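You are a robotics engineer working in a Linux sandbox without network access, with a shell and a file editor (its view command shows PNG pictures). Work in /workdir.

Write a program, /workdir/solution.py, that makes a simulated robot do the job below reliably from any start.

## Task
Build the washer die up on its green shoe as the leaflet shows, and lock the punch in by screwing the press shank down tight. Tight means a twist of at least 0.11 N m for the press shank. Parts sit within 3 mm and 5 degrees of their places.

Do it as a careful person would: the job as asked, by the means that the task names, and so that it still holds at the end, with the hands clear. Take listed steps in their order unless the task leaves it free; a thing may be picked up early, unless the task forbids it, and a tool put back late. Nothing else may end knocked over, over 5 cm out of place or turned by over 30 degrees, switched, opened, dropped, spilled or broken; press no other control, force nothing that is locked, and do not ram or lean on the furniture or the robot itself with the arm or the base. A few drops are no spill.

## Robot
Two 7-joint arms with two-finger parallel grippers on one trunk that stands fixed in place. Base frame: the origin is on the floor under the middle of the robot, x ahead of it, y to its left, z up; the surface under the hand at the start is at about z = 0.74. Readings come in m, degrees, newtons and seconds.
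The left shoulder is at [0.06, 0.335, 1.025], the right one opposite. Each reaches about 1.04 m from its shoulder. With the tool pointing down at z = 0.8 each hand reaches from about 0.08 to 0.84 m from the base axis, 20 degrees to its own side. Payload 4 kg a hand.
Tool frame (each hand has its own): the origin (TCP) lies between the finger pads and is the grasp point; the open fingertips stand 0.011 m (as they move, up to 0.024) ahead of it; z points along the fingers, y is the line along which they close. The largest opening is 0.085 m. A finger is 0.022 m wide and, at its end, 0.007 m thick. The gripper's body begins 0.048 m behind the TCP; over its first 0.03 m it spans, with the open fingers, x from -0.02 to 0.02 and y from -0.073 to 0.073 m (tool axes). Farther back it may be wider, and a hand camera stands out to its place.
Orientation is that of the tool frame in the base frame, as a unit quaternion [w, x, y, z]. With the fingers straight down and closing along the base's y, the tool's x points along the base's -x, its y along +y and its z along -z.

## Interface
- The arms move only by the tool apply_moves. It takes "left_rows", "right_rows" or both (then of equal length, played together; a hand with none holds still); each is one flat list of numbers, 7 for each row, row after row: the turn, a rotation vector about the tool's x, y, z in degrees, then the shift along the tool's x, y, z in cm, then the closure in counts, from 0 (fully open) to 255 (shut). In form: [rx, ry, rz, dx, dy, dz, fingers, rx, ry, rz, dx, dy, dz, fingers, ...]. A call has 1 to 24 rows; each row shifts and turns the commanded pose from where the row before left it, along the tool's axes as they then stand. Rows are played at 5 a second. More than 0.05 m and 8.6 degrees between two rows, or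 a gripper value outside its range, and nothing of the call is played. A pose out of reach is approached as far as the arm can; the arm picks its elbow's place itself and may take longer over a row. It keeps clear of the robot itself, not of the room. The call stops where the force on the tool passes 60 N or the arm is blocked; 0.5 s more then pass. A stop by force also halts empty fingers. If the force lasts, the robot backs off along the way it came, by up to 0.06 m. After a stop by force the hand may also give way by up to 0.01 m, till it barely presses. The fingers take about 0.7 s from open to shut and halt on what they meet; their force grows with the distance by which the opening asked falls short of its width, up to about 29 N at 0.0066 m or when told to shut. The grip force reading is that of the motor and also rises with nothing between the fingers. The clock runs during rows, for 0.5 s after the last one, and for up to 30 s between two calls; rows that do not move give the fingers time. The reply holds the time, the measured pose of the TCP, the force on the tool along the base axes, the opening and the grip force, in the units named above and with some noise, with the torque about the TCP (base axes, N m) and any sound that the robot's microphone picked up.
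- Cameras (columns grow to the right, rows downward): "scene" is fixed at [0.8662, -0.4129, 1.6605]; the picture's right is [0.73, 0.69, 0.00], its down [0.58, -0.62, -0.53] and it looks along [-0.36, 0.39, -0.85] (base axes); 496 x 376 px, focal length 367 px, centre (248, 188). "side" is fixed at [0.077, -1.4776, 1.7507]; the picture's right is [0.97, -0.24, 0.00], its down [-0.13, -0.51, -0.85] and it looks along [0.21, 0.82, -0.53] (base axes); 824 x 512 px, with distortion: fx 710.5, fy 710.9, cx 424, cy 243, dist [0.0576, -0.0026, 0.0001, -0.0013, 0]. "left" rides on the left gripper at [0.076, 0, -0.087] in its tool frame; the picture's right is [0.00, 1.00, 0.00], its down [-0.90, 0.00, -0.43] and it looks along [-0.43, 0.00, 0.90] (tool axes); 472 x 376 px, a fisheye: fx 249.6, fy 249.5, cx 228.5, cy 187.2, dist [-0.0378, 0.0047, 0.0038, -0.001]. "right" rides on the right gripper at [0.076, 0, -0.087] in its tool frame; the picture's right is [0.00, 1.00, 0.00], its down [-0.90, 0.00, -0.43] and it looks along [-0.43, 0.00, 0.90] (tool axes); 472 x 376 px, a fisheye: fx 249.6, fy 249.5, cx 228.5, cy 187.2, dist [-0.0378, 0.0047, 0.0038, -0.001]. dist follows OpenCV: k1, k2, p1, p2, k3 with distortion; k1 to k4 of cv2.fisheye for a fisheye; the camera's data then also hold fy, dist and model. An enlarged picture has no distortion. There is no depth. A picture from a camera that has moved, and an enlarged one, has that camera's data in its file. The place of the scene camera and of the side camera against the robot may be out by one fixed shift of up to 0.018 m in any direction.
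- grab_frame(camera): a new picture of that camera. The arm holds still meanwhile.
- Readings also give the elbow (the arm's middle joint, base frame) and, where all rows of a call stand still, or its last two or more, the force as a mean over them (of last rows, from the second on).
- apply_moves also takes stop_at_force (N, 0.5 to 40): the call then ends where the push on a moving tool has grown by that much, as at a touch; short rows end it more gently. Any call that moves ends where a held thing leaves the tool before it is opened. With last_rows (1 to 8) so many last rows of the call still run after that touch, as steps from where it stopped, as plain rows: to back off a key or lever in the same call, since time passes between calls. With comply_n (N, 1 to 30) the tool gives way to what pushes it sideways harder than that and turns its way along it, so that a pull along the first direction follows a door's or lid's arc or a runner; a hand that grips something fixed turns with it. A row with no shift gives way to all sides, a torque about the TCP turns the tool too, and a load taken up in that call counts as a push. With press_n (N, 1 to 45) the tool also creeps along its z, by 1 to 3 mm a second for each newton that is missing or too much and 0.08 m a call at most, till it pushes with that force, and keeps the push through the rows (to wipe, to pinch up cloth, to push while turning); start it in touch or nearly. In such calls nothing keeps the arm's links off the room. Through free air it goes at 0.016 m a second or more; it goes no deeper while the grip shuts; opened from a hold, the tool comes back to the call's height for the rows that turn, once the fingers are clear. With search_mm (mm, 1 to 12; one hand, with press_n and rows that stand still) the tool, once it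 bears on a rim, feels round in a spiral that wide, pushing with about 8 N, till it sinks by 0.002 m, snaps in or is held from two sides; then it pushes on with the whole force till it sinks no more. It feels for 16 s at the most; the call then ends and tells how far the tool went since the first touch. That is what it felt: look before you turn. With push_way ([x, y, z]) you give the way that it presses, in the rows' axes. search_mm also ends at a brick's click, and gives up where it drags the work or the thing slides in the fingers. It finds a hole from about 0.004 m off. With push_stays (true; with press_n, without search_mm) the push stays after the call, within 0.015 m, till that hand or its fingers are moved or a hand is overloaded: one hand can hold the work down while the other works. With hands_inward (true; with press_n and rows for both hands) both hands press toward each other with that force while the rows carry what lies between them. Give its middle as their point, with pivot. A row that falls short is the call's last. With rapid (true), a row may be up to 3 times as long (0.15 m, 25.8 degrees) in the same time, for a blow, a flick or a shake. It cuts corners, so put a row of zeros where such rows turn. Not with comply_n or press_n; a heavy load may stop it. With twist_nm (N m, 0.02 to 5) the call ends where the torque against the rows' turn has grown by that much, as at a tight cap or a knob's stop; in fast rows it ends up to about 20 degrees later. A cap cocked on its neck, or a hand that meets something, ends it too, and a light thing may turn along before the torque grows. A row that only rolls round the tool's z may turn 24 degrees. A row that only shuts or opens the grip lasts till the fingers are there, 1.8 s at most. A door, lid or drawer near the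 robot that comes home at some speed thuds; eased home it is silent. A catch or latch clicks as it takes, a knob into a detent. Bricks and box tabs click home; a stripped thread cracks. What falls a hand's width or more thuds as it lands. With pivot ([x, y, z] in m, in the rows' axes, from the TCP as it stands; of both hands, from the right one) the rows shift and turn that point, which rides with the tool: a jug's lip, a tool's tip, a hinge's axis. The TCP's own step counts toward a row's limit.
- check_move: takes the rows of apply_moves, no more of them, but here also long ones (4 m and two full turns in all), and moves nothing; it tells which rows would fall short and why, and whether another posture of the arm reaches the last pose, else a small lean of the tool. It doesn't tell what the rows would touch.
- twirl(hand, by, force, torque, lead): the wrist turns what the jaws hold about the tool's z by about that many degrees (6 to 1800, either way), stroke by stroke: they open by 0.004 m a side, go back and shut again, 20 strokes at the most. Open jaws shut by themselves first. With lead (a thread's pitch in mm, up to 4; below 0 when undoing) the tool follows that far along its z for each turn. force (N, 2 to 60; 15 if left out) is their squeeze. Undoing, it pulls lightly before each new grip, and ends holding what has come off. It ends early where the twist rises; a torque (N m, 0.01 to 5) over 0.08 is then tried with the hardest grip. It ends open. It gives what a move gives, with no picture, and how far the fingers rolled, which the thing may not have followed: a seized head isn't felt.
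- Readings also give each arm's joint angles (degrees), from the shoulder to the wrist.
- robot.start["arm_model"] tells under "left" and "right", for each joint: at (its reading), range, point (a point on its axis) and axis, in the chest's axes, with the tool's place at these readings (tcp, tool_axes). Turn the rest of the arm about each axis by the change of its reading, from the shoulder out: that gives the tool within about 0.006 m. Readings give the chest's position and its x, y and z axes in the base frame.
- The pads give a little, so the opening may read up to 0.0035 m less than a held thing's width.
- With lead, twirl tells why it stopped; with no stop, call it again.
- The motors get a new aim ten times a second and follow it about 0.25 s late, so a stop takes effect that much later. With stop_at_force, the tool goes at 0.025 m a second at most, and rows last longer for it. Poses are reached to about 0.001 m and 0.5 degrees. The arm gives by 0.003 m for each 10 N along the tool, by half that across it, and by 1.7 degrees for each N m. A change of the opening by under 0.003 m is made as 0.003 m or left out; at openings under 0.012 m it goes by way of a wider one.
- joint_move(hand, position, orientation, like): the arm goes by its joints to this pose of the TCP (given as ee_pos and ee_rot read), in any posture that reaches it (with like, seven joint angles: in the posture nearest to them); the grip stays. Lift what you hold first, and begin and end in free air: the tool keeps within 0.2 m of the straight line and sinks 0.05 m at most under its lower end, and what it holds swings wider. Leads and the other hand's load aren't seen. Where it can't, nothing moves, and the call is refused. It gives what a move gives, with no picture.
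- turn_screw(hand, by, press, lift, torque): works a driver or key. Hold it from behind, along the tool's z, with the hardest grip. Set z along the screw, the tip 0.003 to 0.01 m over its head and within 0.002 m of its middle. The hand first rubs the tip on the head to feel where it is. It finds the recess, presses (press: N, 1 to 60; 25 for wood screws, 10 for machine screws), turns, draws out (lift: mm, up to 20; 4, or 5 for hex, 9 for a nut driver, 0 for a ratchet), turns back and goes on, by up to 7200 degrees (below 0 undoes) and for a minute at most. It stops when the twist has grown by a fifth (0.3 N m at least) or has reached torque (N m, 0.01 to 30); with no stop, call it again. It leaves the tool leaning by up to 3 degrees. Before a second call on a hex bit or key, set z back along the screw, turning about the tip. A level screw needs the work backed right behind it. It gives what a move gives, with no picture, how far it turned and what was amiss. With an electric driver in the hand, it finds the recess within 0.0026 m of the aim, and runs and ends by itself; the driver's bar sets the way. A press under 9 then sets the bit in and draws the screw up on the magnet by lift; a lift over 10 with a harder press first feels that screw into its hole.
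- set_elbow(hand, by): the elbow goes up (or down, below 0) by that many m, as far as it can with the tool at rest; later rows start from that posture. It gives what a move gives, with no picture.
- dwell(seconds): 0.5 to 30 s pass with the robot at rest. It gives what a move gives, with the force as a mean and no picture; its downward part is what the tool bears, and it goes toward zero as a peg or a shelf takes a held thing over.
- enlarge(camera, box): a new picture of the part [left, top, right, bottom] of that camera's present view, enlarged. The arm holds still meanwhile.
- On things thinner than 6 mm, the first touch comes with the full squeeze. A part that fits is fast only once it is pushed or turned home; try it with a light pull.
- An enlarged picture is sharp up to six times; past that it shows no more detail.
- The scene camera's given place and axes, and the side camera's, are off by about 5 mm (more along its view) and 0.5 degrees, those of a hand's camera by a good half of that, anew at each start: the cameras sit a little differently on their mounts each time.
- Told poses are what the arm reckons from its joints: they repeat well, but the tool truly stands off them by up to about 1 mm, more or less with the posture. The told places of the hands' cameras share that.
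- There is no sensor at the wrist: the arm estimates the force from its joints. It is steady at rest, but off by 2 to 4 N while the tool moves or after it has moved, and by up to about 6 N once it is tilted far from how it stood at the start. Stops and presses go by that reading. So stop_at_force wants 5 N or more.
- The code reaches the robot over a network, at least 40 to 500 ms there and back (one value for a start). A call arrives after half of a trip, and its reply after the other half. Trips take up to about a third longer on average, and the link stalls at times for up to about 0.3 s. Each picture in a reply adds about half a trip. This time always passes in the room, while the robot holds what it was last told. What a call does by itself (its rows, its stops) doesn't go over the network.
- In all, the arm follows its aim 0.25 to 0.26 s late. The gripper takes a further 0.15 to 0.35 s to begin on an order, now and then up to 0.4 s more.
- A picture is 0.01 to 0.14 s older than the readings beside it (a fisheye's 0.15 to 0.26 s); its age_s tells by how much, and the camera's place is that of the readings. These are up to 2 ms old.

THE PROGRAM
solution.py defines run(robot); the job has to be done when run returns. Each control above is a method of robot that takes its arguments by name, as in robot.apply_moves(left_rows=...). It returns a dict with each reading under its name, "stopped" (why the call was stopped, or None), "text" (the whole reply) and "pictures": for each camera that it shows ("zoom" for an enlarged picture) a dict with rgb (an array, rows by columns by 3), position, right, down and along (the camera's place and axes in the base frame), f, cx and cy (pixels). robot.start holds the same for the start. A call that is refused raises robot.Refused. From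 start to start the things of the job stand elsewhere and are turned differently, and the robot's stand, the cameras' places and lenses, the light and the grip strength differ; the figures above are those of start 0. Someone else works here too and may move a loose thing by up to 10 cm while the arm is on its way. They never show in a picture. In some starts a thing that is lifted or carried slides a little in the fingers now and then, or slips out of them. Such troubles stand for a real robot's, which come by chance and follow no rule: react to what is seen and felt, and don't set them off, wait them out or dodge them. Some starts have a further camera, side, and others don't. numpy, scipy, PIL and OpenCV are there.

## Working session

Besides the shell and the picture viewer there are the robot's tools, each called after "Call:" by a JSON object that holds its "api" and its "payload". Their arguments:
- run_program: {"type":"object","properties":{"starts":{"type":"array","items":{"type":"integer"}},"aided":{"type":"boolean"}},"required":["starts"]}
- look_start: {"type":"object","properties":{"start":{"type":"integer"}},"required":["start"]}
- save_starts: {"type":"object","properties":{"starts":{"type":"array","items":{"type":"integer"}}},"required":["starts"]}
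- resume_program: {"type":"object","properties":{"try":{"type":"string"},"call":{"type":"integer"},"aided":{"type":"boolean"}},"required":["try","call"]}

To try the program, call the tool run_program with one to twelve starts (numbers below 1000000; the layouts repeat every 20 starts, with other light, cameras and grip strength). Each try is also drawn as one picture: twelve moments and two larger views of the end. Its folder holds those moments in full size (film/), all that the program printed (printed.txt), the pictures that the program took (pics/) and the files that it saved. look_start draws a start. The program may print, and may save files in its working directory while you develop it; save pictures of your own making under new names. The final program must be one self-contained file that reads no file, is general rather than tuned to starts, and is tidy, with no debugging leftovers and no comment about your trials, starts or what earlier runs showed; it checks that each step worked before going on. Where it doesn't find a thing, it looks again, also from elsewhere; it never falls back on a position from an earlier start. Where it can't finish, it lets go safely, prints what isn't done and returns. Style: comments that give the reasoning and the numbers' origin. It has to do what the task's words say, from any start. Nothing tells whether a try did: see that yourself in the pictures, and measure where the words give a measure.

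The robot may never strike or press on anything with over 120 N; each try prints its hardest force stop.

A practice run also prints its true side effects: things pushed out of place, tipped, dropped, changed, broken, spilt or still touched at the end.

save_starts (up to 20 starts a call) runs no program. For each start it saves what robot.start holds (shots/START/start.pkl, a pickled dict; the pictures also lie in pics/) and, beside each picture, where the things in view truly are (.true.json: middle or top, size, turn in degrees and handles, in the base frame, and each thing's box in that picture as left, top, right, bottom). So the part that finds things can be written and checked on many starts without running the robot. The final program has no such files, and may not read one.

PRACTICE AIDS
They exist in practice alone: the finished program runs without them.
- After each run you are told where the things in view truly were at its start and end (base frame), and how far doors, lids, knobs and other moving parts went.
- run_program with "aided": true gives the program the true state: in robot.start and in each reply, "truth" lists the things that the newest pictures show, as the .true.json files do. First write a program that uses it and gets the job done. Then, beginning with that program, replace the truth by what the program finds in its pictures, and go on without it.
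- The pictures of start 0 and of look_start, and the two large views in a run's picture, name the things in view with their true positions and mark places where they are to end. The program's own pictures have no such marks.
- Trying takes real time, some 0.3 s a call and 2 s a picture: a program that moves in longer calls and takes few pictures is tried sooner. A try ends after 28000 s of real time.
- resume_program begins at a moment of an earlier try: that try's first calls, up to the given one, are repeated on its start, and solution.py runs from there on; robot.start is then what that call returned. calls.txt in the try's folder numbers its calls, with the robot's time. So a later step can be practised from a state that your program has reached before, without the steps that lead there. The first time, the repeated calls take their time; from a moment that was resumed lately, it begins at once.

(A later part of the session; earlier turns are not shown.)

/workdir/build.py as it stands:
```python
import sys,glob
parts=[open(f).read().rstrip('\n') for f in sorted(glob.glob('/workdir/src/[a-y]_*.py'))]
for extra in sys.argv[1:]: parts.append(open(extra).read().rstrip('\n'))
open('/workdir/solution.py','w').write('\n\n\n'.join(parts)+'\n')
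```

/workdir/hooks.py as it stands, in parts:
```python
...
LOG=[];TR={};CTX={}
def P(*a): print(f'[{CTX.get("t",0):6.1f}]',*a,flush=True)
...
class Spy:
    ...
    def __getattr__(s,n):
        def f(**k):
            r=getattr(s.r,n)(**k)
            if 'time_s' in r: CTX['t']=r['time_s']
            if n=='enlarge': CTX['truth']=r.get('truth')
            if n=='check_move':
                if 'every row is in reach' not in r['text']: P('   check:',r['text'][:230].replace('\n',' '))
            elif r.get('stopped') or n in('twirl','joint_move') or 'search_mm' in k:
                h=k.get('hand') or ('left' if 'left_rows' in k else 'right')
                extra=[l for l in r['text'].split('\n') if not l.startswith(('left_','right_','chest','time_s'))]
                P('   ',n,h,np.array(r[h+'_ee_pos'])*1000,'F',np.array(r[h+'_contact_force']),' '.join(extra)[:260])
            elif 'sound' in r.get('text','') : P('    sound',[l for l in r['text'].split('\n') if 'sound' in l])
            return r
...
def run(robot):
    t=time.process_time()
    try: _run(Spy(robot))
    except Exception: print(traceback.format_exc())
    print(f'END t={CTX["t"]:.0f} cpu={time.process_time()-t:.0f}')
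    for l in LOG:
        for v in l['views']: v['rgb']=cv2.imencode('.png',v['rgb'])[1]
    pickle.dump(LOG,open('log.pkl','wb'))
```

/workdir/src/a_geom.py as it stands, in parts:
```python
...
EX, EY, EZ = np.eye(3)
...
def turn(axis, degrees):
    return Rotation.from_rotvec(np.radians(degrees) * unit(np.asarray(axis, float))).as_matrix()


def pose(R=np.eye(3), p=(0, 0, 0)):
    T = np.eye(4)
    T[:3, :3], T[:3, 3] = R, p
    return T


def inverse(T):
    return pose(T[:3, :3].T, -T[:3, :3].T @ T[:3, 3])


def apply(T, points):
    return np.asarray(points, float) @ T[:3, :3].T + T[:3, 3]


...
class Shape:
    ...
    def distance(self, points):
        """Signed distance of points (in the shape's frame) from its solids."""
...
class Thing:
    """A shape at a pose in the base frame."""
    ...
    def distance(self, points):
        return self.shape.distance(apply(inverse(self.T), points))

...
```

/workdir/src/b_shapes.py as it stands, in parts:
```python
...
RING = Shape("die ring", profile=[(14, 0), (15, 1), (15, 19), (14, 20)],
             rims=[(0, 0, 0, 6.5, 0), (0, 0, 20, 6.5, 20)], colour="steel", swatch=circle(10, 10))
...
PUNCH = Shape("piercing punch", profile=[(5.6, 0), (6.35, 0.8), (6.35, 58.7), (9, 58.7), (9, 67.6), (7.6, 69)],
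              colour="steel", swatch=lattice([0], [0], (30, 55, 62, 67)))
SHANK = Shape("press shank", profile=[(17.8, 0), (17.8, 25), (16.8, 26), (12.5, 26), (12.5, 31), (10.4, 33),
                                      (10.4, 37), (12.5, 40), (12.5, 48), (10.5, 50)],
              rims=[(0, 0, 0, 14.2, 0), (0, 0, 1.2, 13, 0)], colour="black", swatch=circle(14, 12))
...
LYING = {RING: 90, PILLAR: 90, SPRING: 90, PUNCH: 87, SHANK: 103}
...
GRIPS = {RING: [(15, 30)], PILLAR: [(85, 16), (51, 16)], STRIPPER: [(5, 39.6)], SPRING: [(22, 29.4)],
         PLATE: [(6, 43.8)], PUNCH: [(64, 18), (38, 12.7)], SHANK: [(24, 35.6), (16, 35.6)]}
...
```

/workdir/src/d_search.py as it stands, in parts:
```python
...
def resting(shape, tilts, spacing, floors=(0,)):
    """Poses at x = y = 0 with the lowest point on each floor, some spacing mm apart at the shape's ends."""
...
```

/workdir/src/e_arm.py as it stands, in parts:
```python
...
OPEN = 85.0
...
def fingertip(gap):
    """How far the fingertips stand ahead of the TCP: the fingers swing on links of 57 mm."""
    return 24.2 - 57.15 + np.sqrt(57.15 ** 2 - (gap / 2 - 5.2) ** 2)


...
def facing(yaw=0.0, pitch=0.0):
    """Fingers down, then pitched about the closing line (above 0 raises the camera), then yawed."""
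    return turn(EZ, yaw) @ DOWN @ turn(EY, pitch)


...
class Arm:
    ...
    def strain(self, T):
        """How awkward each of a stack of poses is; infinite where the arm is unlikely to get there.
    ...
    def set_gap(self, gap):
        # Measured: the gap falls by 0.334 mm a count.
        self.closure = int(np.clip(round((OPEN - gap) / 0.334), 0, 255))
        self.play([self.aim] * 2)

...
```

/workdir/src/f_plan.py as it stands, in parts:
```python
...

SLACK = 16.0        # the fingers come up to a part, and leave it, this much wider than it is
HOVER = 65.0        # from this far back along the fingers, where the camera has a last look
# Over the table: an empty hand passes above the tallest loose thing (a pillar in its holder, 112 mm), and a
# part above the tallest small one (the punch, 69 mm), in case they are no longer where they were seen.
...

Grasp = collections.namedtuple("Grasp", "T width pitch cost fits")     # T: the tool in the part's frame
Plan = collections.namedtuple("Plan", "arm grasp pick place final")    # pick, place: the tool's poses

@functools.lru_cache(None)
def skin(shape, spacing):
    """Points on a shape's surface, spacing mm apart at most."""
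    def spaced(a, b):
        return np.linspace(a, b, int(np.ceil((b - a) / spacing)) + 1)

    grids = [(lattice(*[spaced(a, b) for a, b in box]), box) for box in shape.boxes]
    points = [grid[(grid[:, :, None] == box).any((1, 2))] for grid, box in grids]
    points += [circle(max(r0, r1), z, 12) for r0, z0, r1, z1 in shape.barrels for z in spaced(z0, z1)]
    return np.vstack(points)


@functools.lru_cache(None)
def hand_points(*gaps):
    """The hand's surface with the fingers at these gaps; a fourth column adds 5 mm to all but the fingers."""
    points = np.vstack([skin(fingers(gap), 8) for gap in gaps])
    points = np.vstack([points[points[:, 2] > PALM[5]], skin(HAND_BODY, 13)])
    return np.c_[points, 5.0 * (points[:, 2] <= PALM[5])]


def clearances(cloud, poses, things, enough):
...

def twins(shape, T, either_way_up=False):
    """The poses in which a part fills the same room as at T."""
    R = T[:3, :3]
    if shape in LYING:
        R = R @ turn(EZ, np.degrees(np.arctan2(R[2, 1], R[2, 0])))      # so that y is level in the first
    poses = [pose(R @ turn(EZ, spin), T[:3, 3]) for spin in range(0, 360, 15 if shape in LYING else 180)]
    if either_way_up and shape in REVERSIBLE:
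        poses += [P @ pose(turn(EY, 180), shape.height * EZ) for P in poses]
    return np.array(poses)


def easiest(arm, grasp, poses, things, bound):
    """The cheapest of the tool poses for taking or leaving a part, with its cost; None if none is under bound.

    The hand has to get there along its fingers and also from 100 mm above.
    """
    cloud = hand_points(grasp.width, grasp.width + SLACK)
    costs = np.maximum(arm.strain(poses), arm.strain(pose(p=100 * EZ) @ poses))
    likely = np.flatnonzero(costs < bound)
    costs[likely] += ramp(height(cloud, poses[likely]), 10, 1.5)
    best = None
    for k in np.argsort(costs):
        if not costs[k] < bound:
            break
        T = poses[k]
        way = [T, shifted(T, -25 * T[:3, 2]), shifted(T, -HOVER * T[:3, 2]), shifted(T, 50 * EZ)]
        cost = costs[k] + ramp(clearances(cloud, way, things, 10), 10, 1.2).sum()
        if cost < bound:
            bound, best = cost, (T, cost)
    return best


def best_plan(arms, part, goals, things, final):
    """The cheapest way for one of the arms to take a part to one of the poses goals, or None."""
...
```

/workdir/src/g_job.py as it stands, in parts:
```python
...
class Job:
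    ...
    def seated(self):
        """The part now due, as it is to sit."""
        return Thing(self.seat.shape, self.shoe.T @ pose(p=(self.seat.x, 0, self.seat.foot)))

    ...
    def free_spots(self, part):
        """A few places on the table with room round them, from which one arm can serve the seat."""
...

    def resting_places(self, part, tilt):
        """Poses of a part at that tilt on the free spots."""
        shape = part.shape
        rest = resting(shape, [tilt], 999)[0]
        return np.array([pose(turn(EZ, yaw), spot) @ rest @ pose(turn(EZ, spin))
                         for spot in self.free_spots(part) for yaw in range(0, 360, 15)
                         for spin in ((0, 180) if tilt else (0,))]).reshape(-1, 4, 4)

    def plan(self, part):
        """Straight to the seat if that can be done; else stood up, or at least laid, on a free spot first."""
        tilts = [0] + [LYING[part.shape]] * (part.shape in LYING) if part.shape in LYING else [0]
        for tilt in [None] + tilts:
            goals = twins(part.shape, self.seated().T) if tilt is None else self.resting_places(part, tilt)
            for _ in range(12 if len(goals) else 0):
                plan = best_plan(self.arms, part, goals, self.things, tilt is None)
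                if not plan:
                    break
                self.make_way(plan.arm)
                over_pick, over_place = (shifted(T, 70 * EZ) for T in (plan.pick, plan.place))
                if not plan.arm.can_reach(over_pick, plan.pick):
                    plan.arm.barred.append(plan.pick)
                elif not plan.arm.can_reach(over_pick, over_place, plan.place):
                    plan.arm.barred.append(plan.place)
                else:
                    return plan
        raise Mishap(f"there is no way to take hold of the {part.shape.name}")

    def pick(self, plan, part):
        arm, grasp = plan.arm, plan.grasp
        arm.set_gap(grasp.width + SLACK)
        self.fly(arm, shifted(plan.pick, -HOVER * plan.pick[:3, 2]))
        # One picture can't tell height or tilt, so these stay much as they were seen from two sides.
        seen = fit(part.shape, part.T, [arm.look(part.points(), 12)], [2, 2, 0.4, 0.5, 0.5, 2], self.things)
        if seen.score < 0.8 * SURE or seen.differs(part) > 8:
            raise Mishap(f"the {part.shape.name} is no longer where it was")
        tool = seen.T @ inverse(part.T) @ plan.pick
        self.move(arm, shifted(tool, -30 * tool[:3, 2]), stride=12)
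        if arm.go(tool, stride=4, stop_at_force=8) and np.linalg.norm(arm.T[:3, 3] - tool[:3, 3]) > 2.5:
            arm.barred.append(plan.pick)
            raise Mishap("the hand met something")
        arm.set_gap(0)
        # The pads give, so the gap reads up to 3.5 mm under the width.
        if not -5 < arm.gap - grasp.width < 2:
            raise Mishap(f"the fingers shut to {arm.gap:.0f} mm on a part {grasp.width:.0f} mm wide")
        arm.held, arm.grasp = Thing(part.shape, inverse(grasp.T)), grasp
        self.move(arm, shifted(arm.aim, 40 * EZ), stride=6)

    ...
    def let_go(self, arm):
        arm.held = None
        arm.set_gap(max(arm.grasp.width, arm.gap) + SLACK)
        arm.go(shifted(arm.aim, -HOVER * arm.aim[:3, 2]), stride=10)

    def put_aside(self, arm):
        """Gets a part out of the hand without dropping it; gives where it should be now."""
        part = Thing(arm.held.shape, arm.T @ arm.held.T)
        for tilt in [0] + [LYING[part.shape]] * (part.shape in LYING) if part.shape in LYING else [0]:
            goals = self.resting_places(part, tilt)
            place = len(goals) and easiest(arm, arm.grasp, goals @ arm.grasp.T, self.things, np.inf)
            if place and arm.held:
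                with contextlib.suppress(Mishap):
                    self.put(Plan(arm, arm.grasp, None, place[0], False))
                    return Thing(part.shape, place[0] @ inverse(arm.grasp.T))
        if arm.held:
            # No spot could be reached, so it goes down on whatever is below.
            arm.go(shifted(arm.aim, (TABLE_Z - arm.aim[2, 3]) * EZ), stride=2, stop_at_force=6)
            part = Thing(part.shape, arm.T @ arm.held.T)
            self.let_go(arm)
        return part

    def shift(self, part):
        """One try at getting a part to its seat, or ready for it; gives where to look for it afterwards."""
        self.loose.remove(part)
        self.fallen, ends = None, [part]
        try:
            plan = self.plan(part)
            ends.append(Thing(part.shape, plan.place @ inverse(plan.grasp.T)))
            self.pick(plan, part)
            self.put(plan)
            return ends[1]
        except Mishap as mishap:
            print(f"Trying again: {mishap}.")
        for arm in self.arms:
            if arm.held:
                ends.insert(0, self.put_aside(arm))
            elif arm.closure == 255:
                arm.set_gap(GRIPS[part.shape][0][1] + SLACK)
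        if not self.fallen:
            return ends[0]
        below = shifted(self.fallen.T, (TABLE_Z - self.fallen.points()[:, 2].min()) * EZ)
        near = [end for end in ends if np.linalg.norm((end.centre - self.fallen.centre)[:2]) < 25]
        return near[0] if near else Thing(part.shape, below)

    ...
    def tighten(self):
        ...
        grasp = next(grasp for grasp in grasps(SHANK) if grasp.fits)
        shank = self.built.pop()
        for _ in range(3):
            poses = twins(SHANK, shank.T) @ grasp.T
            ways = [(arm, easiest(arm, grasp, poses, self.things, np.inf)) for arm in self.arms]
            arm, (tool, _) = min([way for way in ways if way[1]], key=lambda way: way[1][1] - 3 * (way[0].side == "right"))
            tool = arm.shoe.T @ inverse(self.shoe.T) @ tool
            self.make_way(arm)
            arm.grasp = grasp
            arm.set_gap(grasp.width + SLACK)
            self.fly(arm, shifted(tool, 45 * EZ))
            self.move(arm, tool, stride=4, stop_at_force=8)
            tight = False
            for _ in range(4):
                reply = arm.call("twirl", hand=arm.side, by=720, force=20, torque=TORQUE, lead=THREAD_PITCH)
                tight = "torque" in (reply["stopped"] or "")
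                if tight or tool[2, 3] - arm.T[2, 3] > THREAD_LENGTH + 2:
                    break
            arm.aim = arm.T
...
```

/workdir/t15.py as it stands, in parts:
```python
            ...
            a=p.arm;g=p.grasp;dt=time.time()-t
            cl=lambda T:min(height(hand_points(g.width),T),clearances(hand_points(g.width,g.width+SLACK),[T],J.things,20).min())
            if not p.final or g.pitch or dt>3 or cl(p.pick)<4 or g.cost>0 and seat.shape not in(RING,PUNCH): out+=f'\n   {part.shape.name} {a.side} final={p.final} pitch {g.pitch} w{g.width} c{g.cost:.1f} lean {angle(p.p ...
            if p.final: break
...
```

```bash
cd /workdir && python3 - <<'E'
def sub(f,a,b,n=1):
    s=open(f).read(); assert s.count(a)>=1,(f,a); open(f,'w').write(s.replace(a,b) if n==0 else s.replace(a,b,n))
f='/workdir/src/f_plan.py'
s=open(f).read()
a=s.index("@functools.lru_cache(None)\ndef grasps");b=s.index("def twins")
s=s[:a]+'''@functools.lru_cache(None)
def grasps(shape):
    """Ways to pinch a part, best first. Pitch 0 is across its width and straight from its top."""
    pinches = [(over, width, facing(0, pitch), pitch, 0) for over, width in GRIPS[shape] for pitch in range(-180, 180, 10)]
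    if shape in LYING and shape.height < OPEN - 10:      # end to end, for one that lies close along something
        pinches += [(shape.height / 2, shape.height, turn(EX, 90) @ turn(EY, 90), 90, 4)]
    found = []
    for (over, width, R, pitch, cost), depth, aside in itertools.product(pinches, (10, 7, 4), (0, -5, 5)):
        # The pinched point lies depth mm up the pads and aside mm off their middle.
        T = pose(R, over * EZ - R @ [aside, 0, fingertip(width) - depth])
        if shape.distance(apply(T, hand_points(width)[:, :3])).min() > -0.5:
            # The shank has to be on the wrist's axis to be screwed on; others may go in with the hand aslant.
            fits = over == GRIPS[shape][0][0] and not aside and abs(pitch) <= (0 if shape is SHANK else 20)
            cost += ((10 - depth) / 4) ** 2 + abs(aside) / 5
            # The fingers come up to the part 8 mm wide of it a side, or 3.5 mm where there is no room for that.
            found += [Grasp(T, width, min(width + slack, OPEN), pitch, cost + extra, fits) for slack, extra in ((16, 0), (7, 3))]
    return sorted(found, key=lambda grasp: grasp.cost)


'''+s[b:]
s=s.replace('''SLACK = 16.0        # the fingers come up to a part, and leave it, this much wider than it is
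HOVER = 65.0        # from this far back along the fingers, where the camera has a last look
''','''HOVER = 65.0        # a part is approached from this far back along the fingers, after a last look
''')
s=s.replace('"T width pitch cost fits")     # T','"T width gap pitch cost fits")     # T')
s=s.replace("hand_points(grasp.width, grasp.width + SLACK)","hand_points(grasp.width, grasp.gap)")
s=s.replace("for spin in range(0, 360, 15 if shape in LYING else 180)","for spin in np.arange(0, 360, 7.5 if shape in LYING else 180)")
open(f,'w').write(s)
f='/workdir/src/g_job.py'
sub(f,"arm.set_gap(grasp.width + SLACK)","arm.set_gap(grasp.gap)",0)
sub(f,"arm.set_gap(max(arm.grasp.width, arm.gap) + SLACK)","arm.set_gap(arm.grasp.gap)")
sub(f,"""            elif arm.closure == 255:
                arm.set_gap(GRIPS[part.shape][0][1] + SLACK)
""","""            elif arm.closure == 255:
                self.let_go(arm)
""")
sub(f,"""        arm.set_gap(0)
        # The pads""","""        arm.grasp = grasp
        arm.set_gap(0)
        # The pads""")
sub(f,"arm.held, arm.grasp = Thing(part.shape, inverse(grasp.T)), grasp","arm.held = Thing(part.shape, inverse(grasp.T))")
s=open(f).read()
a=s.index("    def resting_places");b=s.index("    def plan(")
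s=s[:a]+'''    def resting_places(self, part):
        """Poses of a part on the free spots: first upright, then lying so that a hand can easily stand it up."""
        shape, spots = part.shape, self.free_spots(part)
        if not spots:
            return []
        frames = np.array([pose(turn(EZ, yaw), spot) for spot in spots for yaw in range(0, 360, 15)])
        places = [frames @ resting(shape, [0], 999)[0]]
        if shape in LYING:
            lying = (frames @ resting(shape, [LYING[shape]], 999)[0])[:, None] @ [pose(), pose(turn(EZ, 180))]
            costs = [arm.strain(lying[:, k] @ pose(facing(0, pitch)))
                     for arm in self.arms for k in (0, 1) for pitch in (-50, 60)]
            places.append(lying[np.argsort(np.min(costs, 0))[:len(frames) // 4]].reshape(-1, 4, 4))
        return places

'''+s[b:]
s=s.replace('''        tilts = [0] + [LYING[part.shape]] * (part.shape in LYING) if part.shape in LYING else [0]
        for tilt in [None] + tilts:
            goals = twins(part.shape, self.seated().T) if tilt is None else self.resting_places(part, tilt)
            for _ in range(12 if len(goals) else 0):
                plan = best_plan(self.arms, part, goals, self.things, tilt is None)
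''','''        seats = twins(part.shape, self.seated().T)
        for goals in [seats] + self.resting_places(part):
            for _ in range(12):
                plan = best_plan(self.arms, part, goals, self.things, goals is seats)
''')
s=s.replace('''        for tilt in [0] + [LYING[part.shape]] * (part.shape in LYING) if part.shape in LYING else [0]:
            goals = self.resting_places(part, tilt)
            place = len(goals) and easiest(''','''        for goals in self.resting_places(part):
            place = easiest(''')
open(f,'w').write(s)
sub('/workdir/t15.py',"hand_points(g.width,g.width+SLACK)","hand_points(g.width,g.gap)")
sub('/workdir/t15.py',"or g.cost>0 and seat.shape not in(RING,PUNCH)","or g.cost>2.5 or (a.side=='left')!=(p.pick[1,3]>0) and abs(p.pick[1,3])>150")
sub('/workdir/t15.py',"w{g.width} c","w{g.width}/{g.gap} c")
sub('/workdir/hooks.py',"""            if n=='enlarge':""","""            if n in('apply_moves','dwell'):
                for h in('left','right'): TR.setdefault(h,[]).append((r['time_s'],r[h+'_ee_pos'],r[h+'_ee_rot'],r[h+'_joint angles'],r[h+'_elbow']))
                CTX['last']=r
            if n=='enlarge':""")
sub('/workdir/hooks.py',"""P('   check:',r['text'][:230].replace('\\n',' '))""","""P('   check:',r['text'][:200].replace('\\n',' '),CTX['last'][list(k)[0][:-5]+'_joint angles'],np.array(list(k.values())[0]).reshape(-1,7)[:,:6].round().tolist()[:4])""")
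sub('/workdir/hooks.py',"    pickle.dump(LOG,open('log.pkl','wb'))","    pickle.dump(LOG,open('log.pkl','wb'));pickle.dump(TR,open('trace.pkl','wb'))")
E
export OMP_NUM_THREADS=1; (python3 t15.py 17 20 21 22 23 24 25 26 27 28 > v/o1 2>&1 & python3 t15.py 29 30 31 32 33 34 35 36 38 39 > v/o2 2>&1; wait); cat v/o1 v/o2 | grep -v "pitch 60 w35.6/51.6 c0.6"; python3 build.py hooks.py
```

```text
17:
   stripper plate left final=True pitch 0 w39.6/55.6 c0.6 lean 0/0 room 7.3/5.1 [631.  64.  12.] [572.  61.  37.] to [575. 100.] 0s
   piercing punch right final=False pitch 30 w18/34 c0.0 lean 30/30 room 20.0/20.0 [654.  51.  61.] [ 588.   67. -110.] to [437.  24.] 1s
   press shank right final=False pitch 110 w35.6/51.6 c0.0 lean 6/7 room 8.9/8.1 [657.  65.  28.] [575.  56. 110.] to [422. 113.] 2s
   press shank right final=False pitch 70 w35.6/51.6 c2.2 lean 36/70 room 2.1/2.7 [562.  45.  59.] [625.  84. 142.] to [414. 192.] 2s
20:
   die ring right final=True pitch 0 w30/46 c2.2 lean 0/0 room 11.0/2.0 [622.  61.  73.] [553.  57.  38.] to [526. -50.] 1s
   press shank right final=False pitch -50 w35.6/51.6 c0.6 lean 52/50 room 5.2/8.2 [ 563.   54. -123.] [350.  88.  -7.] to [ 458. -492.] 1s
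21:
   die spring right final=True pitch 0 w29.4/45.4 c0.0 lean 0/0 room 12.0/7.2 [642.  64.  68.] [629.  69.  60.] to [576.   5.] 0s
22:
   guide pillar left final=True pitch 10 w16/32 c0.0 lean 10/10 room 20.0/20.0 [606.  62.  44.] [661.  64. -15.] to [ 574. -144.] 0s
   die spring right final=True pitch 0 w29.4/45.4 c0.0 lean 0/0 room 11.7/7.2 [704.  79.  55.] [561.  63.  40.] to [ 575. -146.] 0s
   die spring right final=True pitch 0 w29.4/45.4 c0.0 lean 0/0 room 12.0/7.2 [656.  67.  68.] [598.  66.  59.] to [575. -54.] 0s
   press shank right final=False pitch 110 w35.6/51.6 c0.0 lean 6/7 room 9.2/8.1 [645.  63.  -3.] [ 573.   61. -102.] to [ 574. -522.] 1s
   press shank right final=False pitch 60 w35.6/51.6 c1.6 lean 43/60 room 7.8/6.6 [458.  78. -32.] [ 633.   74. -129.] to [ 563. -606.] 1s
23:
   stripper plate left final=True pitch 0 w39.6/55.6 c0.6 lean 0/0 room 6.5/5.1 [640.  63.  32.] [537.  54.  17.] to [425. -50.] 0s
   press shank right final=False pitch 60 w35.6/51.6 c1.6 lean 43/60 room 5.9/6.6 [662.  98.  28.] [ 645.   78. -123.] to [ 605. -238.] 1s
24:
   press shank right final=False pitch 140 w35.6/51.6 c0.6 lean 40/37 room 10.8/7.2 [455.  63. -50.] [ 602.   66. -114.] to [ 580. -450.] 2s
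   press shank right final=False pitch 60 w35.6/51.6 c1.6 lean 43/60 room 7.9/6.6 [536.  87. -28.] [ 590.   60. -129.] to [ 612. -505.] 1s
25:
   stripper plate left final=True pitch 0 w39.6/55.6 c0.6 lean 0/0 room 6.1/5.1 [632.  62.   5.] [503.  51.  16.] to [426.  -0.] 0s
   die spring right final=True pitch 0 w29.4/45.4 c0.0 lean 0/0 room 12.0/7.2 [ 630.   60. -100.] [ 540.   56. -106.] to [425.  46.] 0s
   punch plate left final=True pitch 0 w43.8/59.8 c0.6 lean 0/0 room 7.1/20.0 [655.  66.  11.] [512.  56.  19.] to [426.  -0.] 0s
26:
   press shank right final=False pitch 60 w35.6/51.6 c1.6 lean 43/60 room 7.4/6.6 [439.  59. -53.] [ 597.   64. -127.] to [ 607. -418.] 1s
27:
   stripper plate left final=True pitch 0 w39.6/55.6 c0.6 lean 0/0 room 6.6/5.1 [605.  57.   7.] [502.  51.  16.] to [424.  -1.] 0s
   die spring right final=True pitch 0 w29.4/45.4 c0.0 lean 0/0 room 12.0/7.2 [ 646.   63. -101.] [ 478.   52. -109.] to [424. -47.] 0s
   punch plate left final=True pitch 0 w43.8/59.8 c0.6 lean 0/0 room 8.3/20.0 [632.  62.  13.] [511.  56.  19.] to [424.  -1.] 0s
   press shank left final=False pitch 60 w35.6/51.6 c3.2 lean 46/60 room 5.1/7.5 [694.  64.  60.] [ 631.   55. -123.] to [ 562. -308.] 1s
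28:
   die ring right final=True pitch 0 w30/46 c2.2 lean 0/0 room 11.0/2.0 [642.  64.  70.] [573.  58. -88.] to [475.  51.] 1s
29:
   die ring right final=True pitch 0 w30/46 c2.2 lean 0/0 room 5.0/2.0 [648.  65. -30.] [540.  55.  39.] to [475.  -0.] 2s
   stripper plate left final=True pitch 0 w39.6/55.6 c0.6 lean 0/0 room 7.7/5.1 [592.  56.  12.] [540.  55.  22.] to [475.  -0.] 0s
   punch plate left final=True pitch 0 w43.8/59.8 c0.6 lean 0/0 room 8.8/20.0 [627.  62.  18.] [548.  60.  25.] to [475.  -0.] 0s
   press shank right final=False pitch 60 w35.6/51.6 c3.2 lean 45/60 room 5.0/8.1 [685.  89.  39.] [ 647.   76. -122.] to [ 614. -210.] 1s
30:
   press shank left final=False pitch 100 w35.6/51.6 c0.0 lean 3/3 room 9.5/8.8 [583.  57. -73.] [530.  50.  36.] to [ 334. -105.] 3s
31:
   punch plate left final=True pitch 0 w43.8/59.8 c0.6 lean 0/0 room 8.4/20.0 [582.  56.  25.] [480.  54.  20.] to [426.  51.] 0s
   press shank right final=False pitch -50 w35.6/51.6 c0.6 lean 66/50 room 6.2/8.2 [ 438.   50. -142.] [438.  88. -14.] to [ 519. -392.] 1s
32:
   stripper plate left final=True pitch 0 w39.6/55.6 c0.6 lean 0/0 room 6.8/5.1 [640.  64.  -7.] [510.  53.  23.] to [474.  50.] 0s
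   punch plate left final=True pitch 0 w43.8/59.8 c0.6 lean 0/0 room 8.4/20.0 [650.  66.  -1.] [518.  58.  26.] to [474.  50.] 0s
   press shank right final=False pitch -40 w35.6/51.6 c1.6 lean 62/40 room 9.6/8.4 [ 587.   60. -125.] [629.  89. -39.] to [ 627. -168.] 1s
33:
   stripper plate left final=True pitch 0 w39.6/55.6 c0.6 lean 0/0 room 8.0/5.1 [697.  75.  16.] [537.  54.  17.] to [423. -51.] 0s
   press shank right final=False pitch 90 w50.0/66.0 c7.2 lean 13/13 room 5.9/6.1 [ 489.   63. -120.] [582.  60.   1.] to [ 597. -187.] 8s
34:
   die ring left final=False pitch 60 w30/46 c2.2 lean 31/60 room 5.8/3.5 [645.  80. -57.] [631.  73. 122.] to [548.  81.] 1s
   press shank right final=False pitch 70 w35.6/51.6 c1.6 lean 33/70 room 3.7/6.4 [669.  97.  26.] [ 649.   83. -131.] to [ 596. -486.] 1s
35:
   piercing punch right final=True pitch 10 w18/34 c2.2 lean 10/10 room 20.0/1.4 [650.  64.  23.] [550.  65. 106.] to [523. -48.] 1s
   press shank right final=False pitch 60 w35.6/51.6 c1.6 lean 43/60 room 8.5/6.6 [395.  60. -48.] [ 623.   67. -124.] to [ 637. -420.] 1s
36:
   press shank right final=False pitch -100 w35.6/42.6 c3.6 lean 8/3 room 1.4/11.8 [554.  62.  59.] [529.  57. 111.] to [ 559. -510.] 8s
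   press shank right final=False pitch 60 w35.6/51.6 c1.6 lean 43/60 room 6.8/6.6 [504.  84. -28.] [ 640.   74. -125.] to [ 615. -478.] 1s
38:
   stripper plate left final=True pitch 0 w39.6/55.6 c0.6 lean 0/0 room 8.2/5.1 [614.  59.  42.] [504.  51.  16.] to [426.  -1.] 0s
   piercing punch right final=False pitch 80 w18/34 c2.2 lean 5/80 room 5.5/20.0 [505.  52.  97.] [ 632.   84. -133.] to [ 600. -312.] 1s
   press shank right final=False pitch 60 w35.6/51.6 c3.2 lean 45/60 room 5.1/8.1 [480.  25.  97.] [ 604.   60. -120.] to [585. -91.] 1s
39:
   press shank right final=False pitch -40 w35.6/51.6 c1.6 lean 63/40 room 3.5/8.4 [ 459.   31. -151.] [470.  76. -35.] to [ 578. -490.] 1s
```

Call:
{"api": "run_program", "payload": {"starts": [0], "aided": true}}

```text
start 0: the program ran to its end; ended at 1177 s after 590 calls; force stops 0; side effects: none; picture: runs/018_start0/film.png
truly, at the start (base frame, m): guide pillar middle [0.662, 0.232, 0.801], turned -123.0 degrees; die spring middle [0.603, -0.044, 0.756], turned 11.0 degrees; guide pillar middle [0.614, 0.158, 0.801], turned -123.0 degrees; die spring middle [0.657, 0.063, 0.756], turned -88.0 degrees; die ring middle [0.392, 0.186, 0.75], turned 41.0 degrees; stripper plate middle [0.423, -0.229, 0.768], turned -100.0 degrees; punch plate middle [0.494, -0.241, 0.774], turned -100.0 degrees; piercing punch middle [0.685, -0.264, 0.774], turned -111.0 degrees; press shank middle [0.595, -0.416, 0.758], turned -109.0 degrees; plate holder middle [0.494, -0.241, 0.762], turned -100.0 degrees; pillar holder middle [0.583, 0.231, 0.76], turned -123.0 degrees
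truly, at the end (base frame, m): guide pillar middle [0.526, -0.004, 0.796], turned -135.0 degrees; die spring middle [0.526, -0.095, 0.803], turned 47.0 degrees; guide pillar middle [0.525, -0.096, 0.796], turned -82.0 degrees; die spring middle [0.525, -0.003, 0.803], turned -44.0 degrees; die ring middle [0.525, -0.05, 0.767], turned -130.0 degrees; stripper plate middle [0.525, -0.05, 0.782], turned -90.0 degrees; punch plate middle [0.525, -0.049, 0.83], turned -91.0 degrees; piercing punch middle [0.525, -0.049, 0.818], turned -34.0 degrees; press shank middle [0.525, -0.049, 0.856], turned 158.0 degrees; plate holder middle [0.494, -0.241, 0.762], turned -100.0 degrees; pillar holder middle [0.583, 0.231, 0.76], turned -123.0 degrees
  0.2] true tilt 0 from [ 461.1 -503.   765. ] 1s
[ 880.1] PLAN press shank right final=True pitch 0 w 35.6 cost 0.0 pick [ 461.9 -503.5  777. ] lean 0 [442.  50.  86.] place [525.1 -49.  873. ] lean 0 [570.  67.  15.] 0s
[ 888.5]   hover d [ 0.1  0.2 -0.1] press shank at [ 461.9 -503.3  765.2] tilt 0.1 score 0.64 err [-0.1  0.7  0.2] true tilt 0
[ 896.7]   picked gap 34.8 joints [-162.  -61. -101.  105.  -63.   73.   16.]
Trying again: the arm fell short.
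[ 906.7]   inhand d [ 3.8 -0.5  0.3] ang [ 0.1 -0.5  0. ] press shank at [383.4 159.2 790.2] tilt 0.6 score 0.73 err [-0.6  0.2  1.2] true tilt 0
[ 912.4]   let go: foot [381.4 157.3 741. ] F [-0.4  0.2  5.1] joints [ -98.  -65. -120.   75.  -57.   70.   26.]
[ 926.7]     joint_move right [ 379.9 -430.1 1070.1] F [1.  1.3 0.6] 
[ 935.3]   close(2) press shank at [382.1 157.4 764.6] tilt 0.3 score 0.69 err [ 0.1  0.4 -0.4] true tilt 0 from [381.1 157.  765. ] 1s
[ 940.0] PLAN press shank right final=True pitch 0 w 35.6 cost 0.0 pick [382.1 157.4 776.4] lean 0 [591.  56. -21.] place [525.1 -49.  873. ] lean 0 [570.  67.  15.] 0s
[ 952.4]   hover d [-0.8 -0.4  0.4] press shank at [381.3 157.1 765. ] tilt 0.1 score 0.65 err [-0.7  0.1  0. ] true tilt 0
[ 960.0]   picked gap 35.7 joints [-112.  -52. -152.   73.  -25.   61.   58.]
[ 964.6]   inhand d [-0.3 -0.5 -0. ] ang [ 0.2 -1.1  0. ] press shank at [525.4 -49.  903. ] tilt 1.0 score 0.68 err [-0.6  1.   1. ] true tilt 0
[ 971.5]   let go: foot [526.8 -48.7 838.7] F [-2.7 -0.6  5.1] joints [-129.  -46. -138.   80.  -32.   65.   37.]
[ 986.6]     joint_move right [ 379.9 -430.2 1069.6] F [ 0.9  0.6 -1.6] 
[1002.1]   close(2) press shank at [525.2 -49.4 862.5] tilt 0.1 score 0.67 err [-0.8  0.6  0.5] true tilt 0 from [525.1 -49.  861.2] 0s
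[1061.6]     twirl right [525.6 -48.6 871.8] F [-0.1 -1.1 -1. ] fingers rolled: 720.0 strokes: 5
[1121.9]     twirl right [525.1 -49.3 869.7] F [ 1.5  0.5 -1. ] fingers rolled: 720.0 strokes: 5
[1144.2]     twirl right [524.8 -49.2 870.3] F [-0.5  0.1 -0.7] fingers rolled: 9.0 strokes: 2 stopped: the twist at the wrist rose to the torque asked for
[1144.2]   let go: foot None F [-0.5  0.1 -0.7] joints [-119.  -57. -111.   79.  -53.   79.   35.]
[1154.5]   close(2) press shank at [524.8 -48.7 856.5] tilt 0.1 score 0.65 err [-0.2  0.3  0.5] true tilt 0 from [525.1 -49.  861.2] 0s
The washer die is built up and its press shank is tight.
[1176.9]     joint_move right [ 379.7 -429.9 1070. ] F [ 0.6 -0.8 -0.3] 
END t=1177 cpu=99
```

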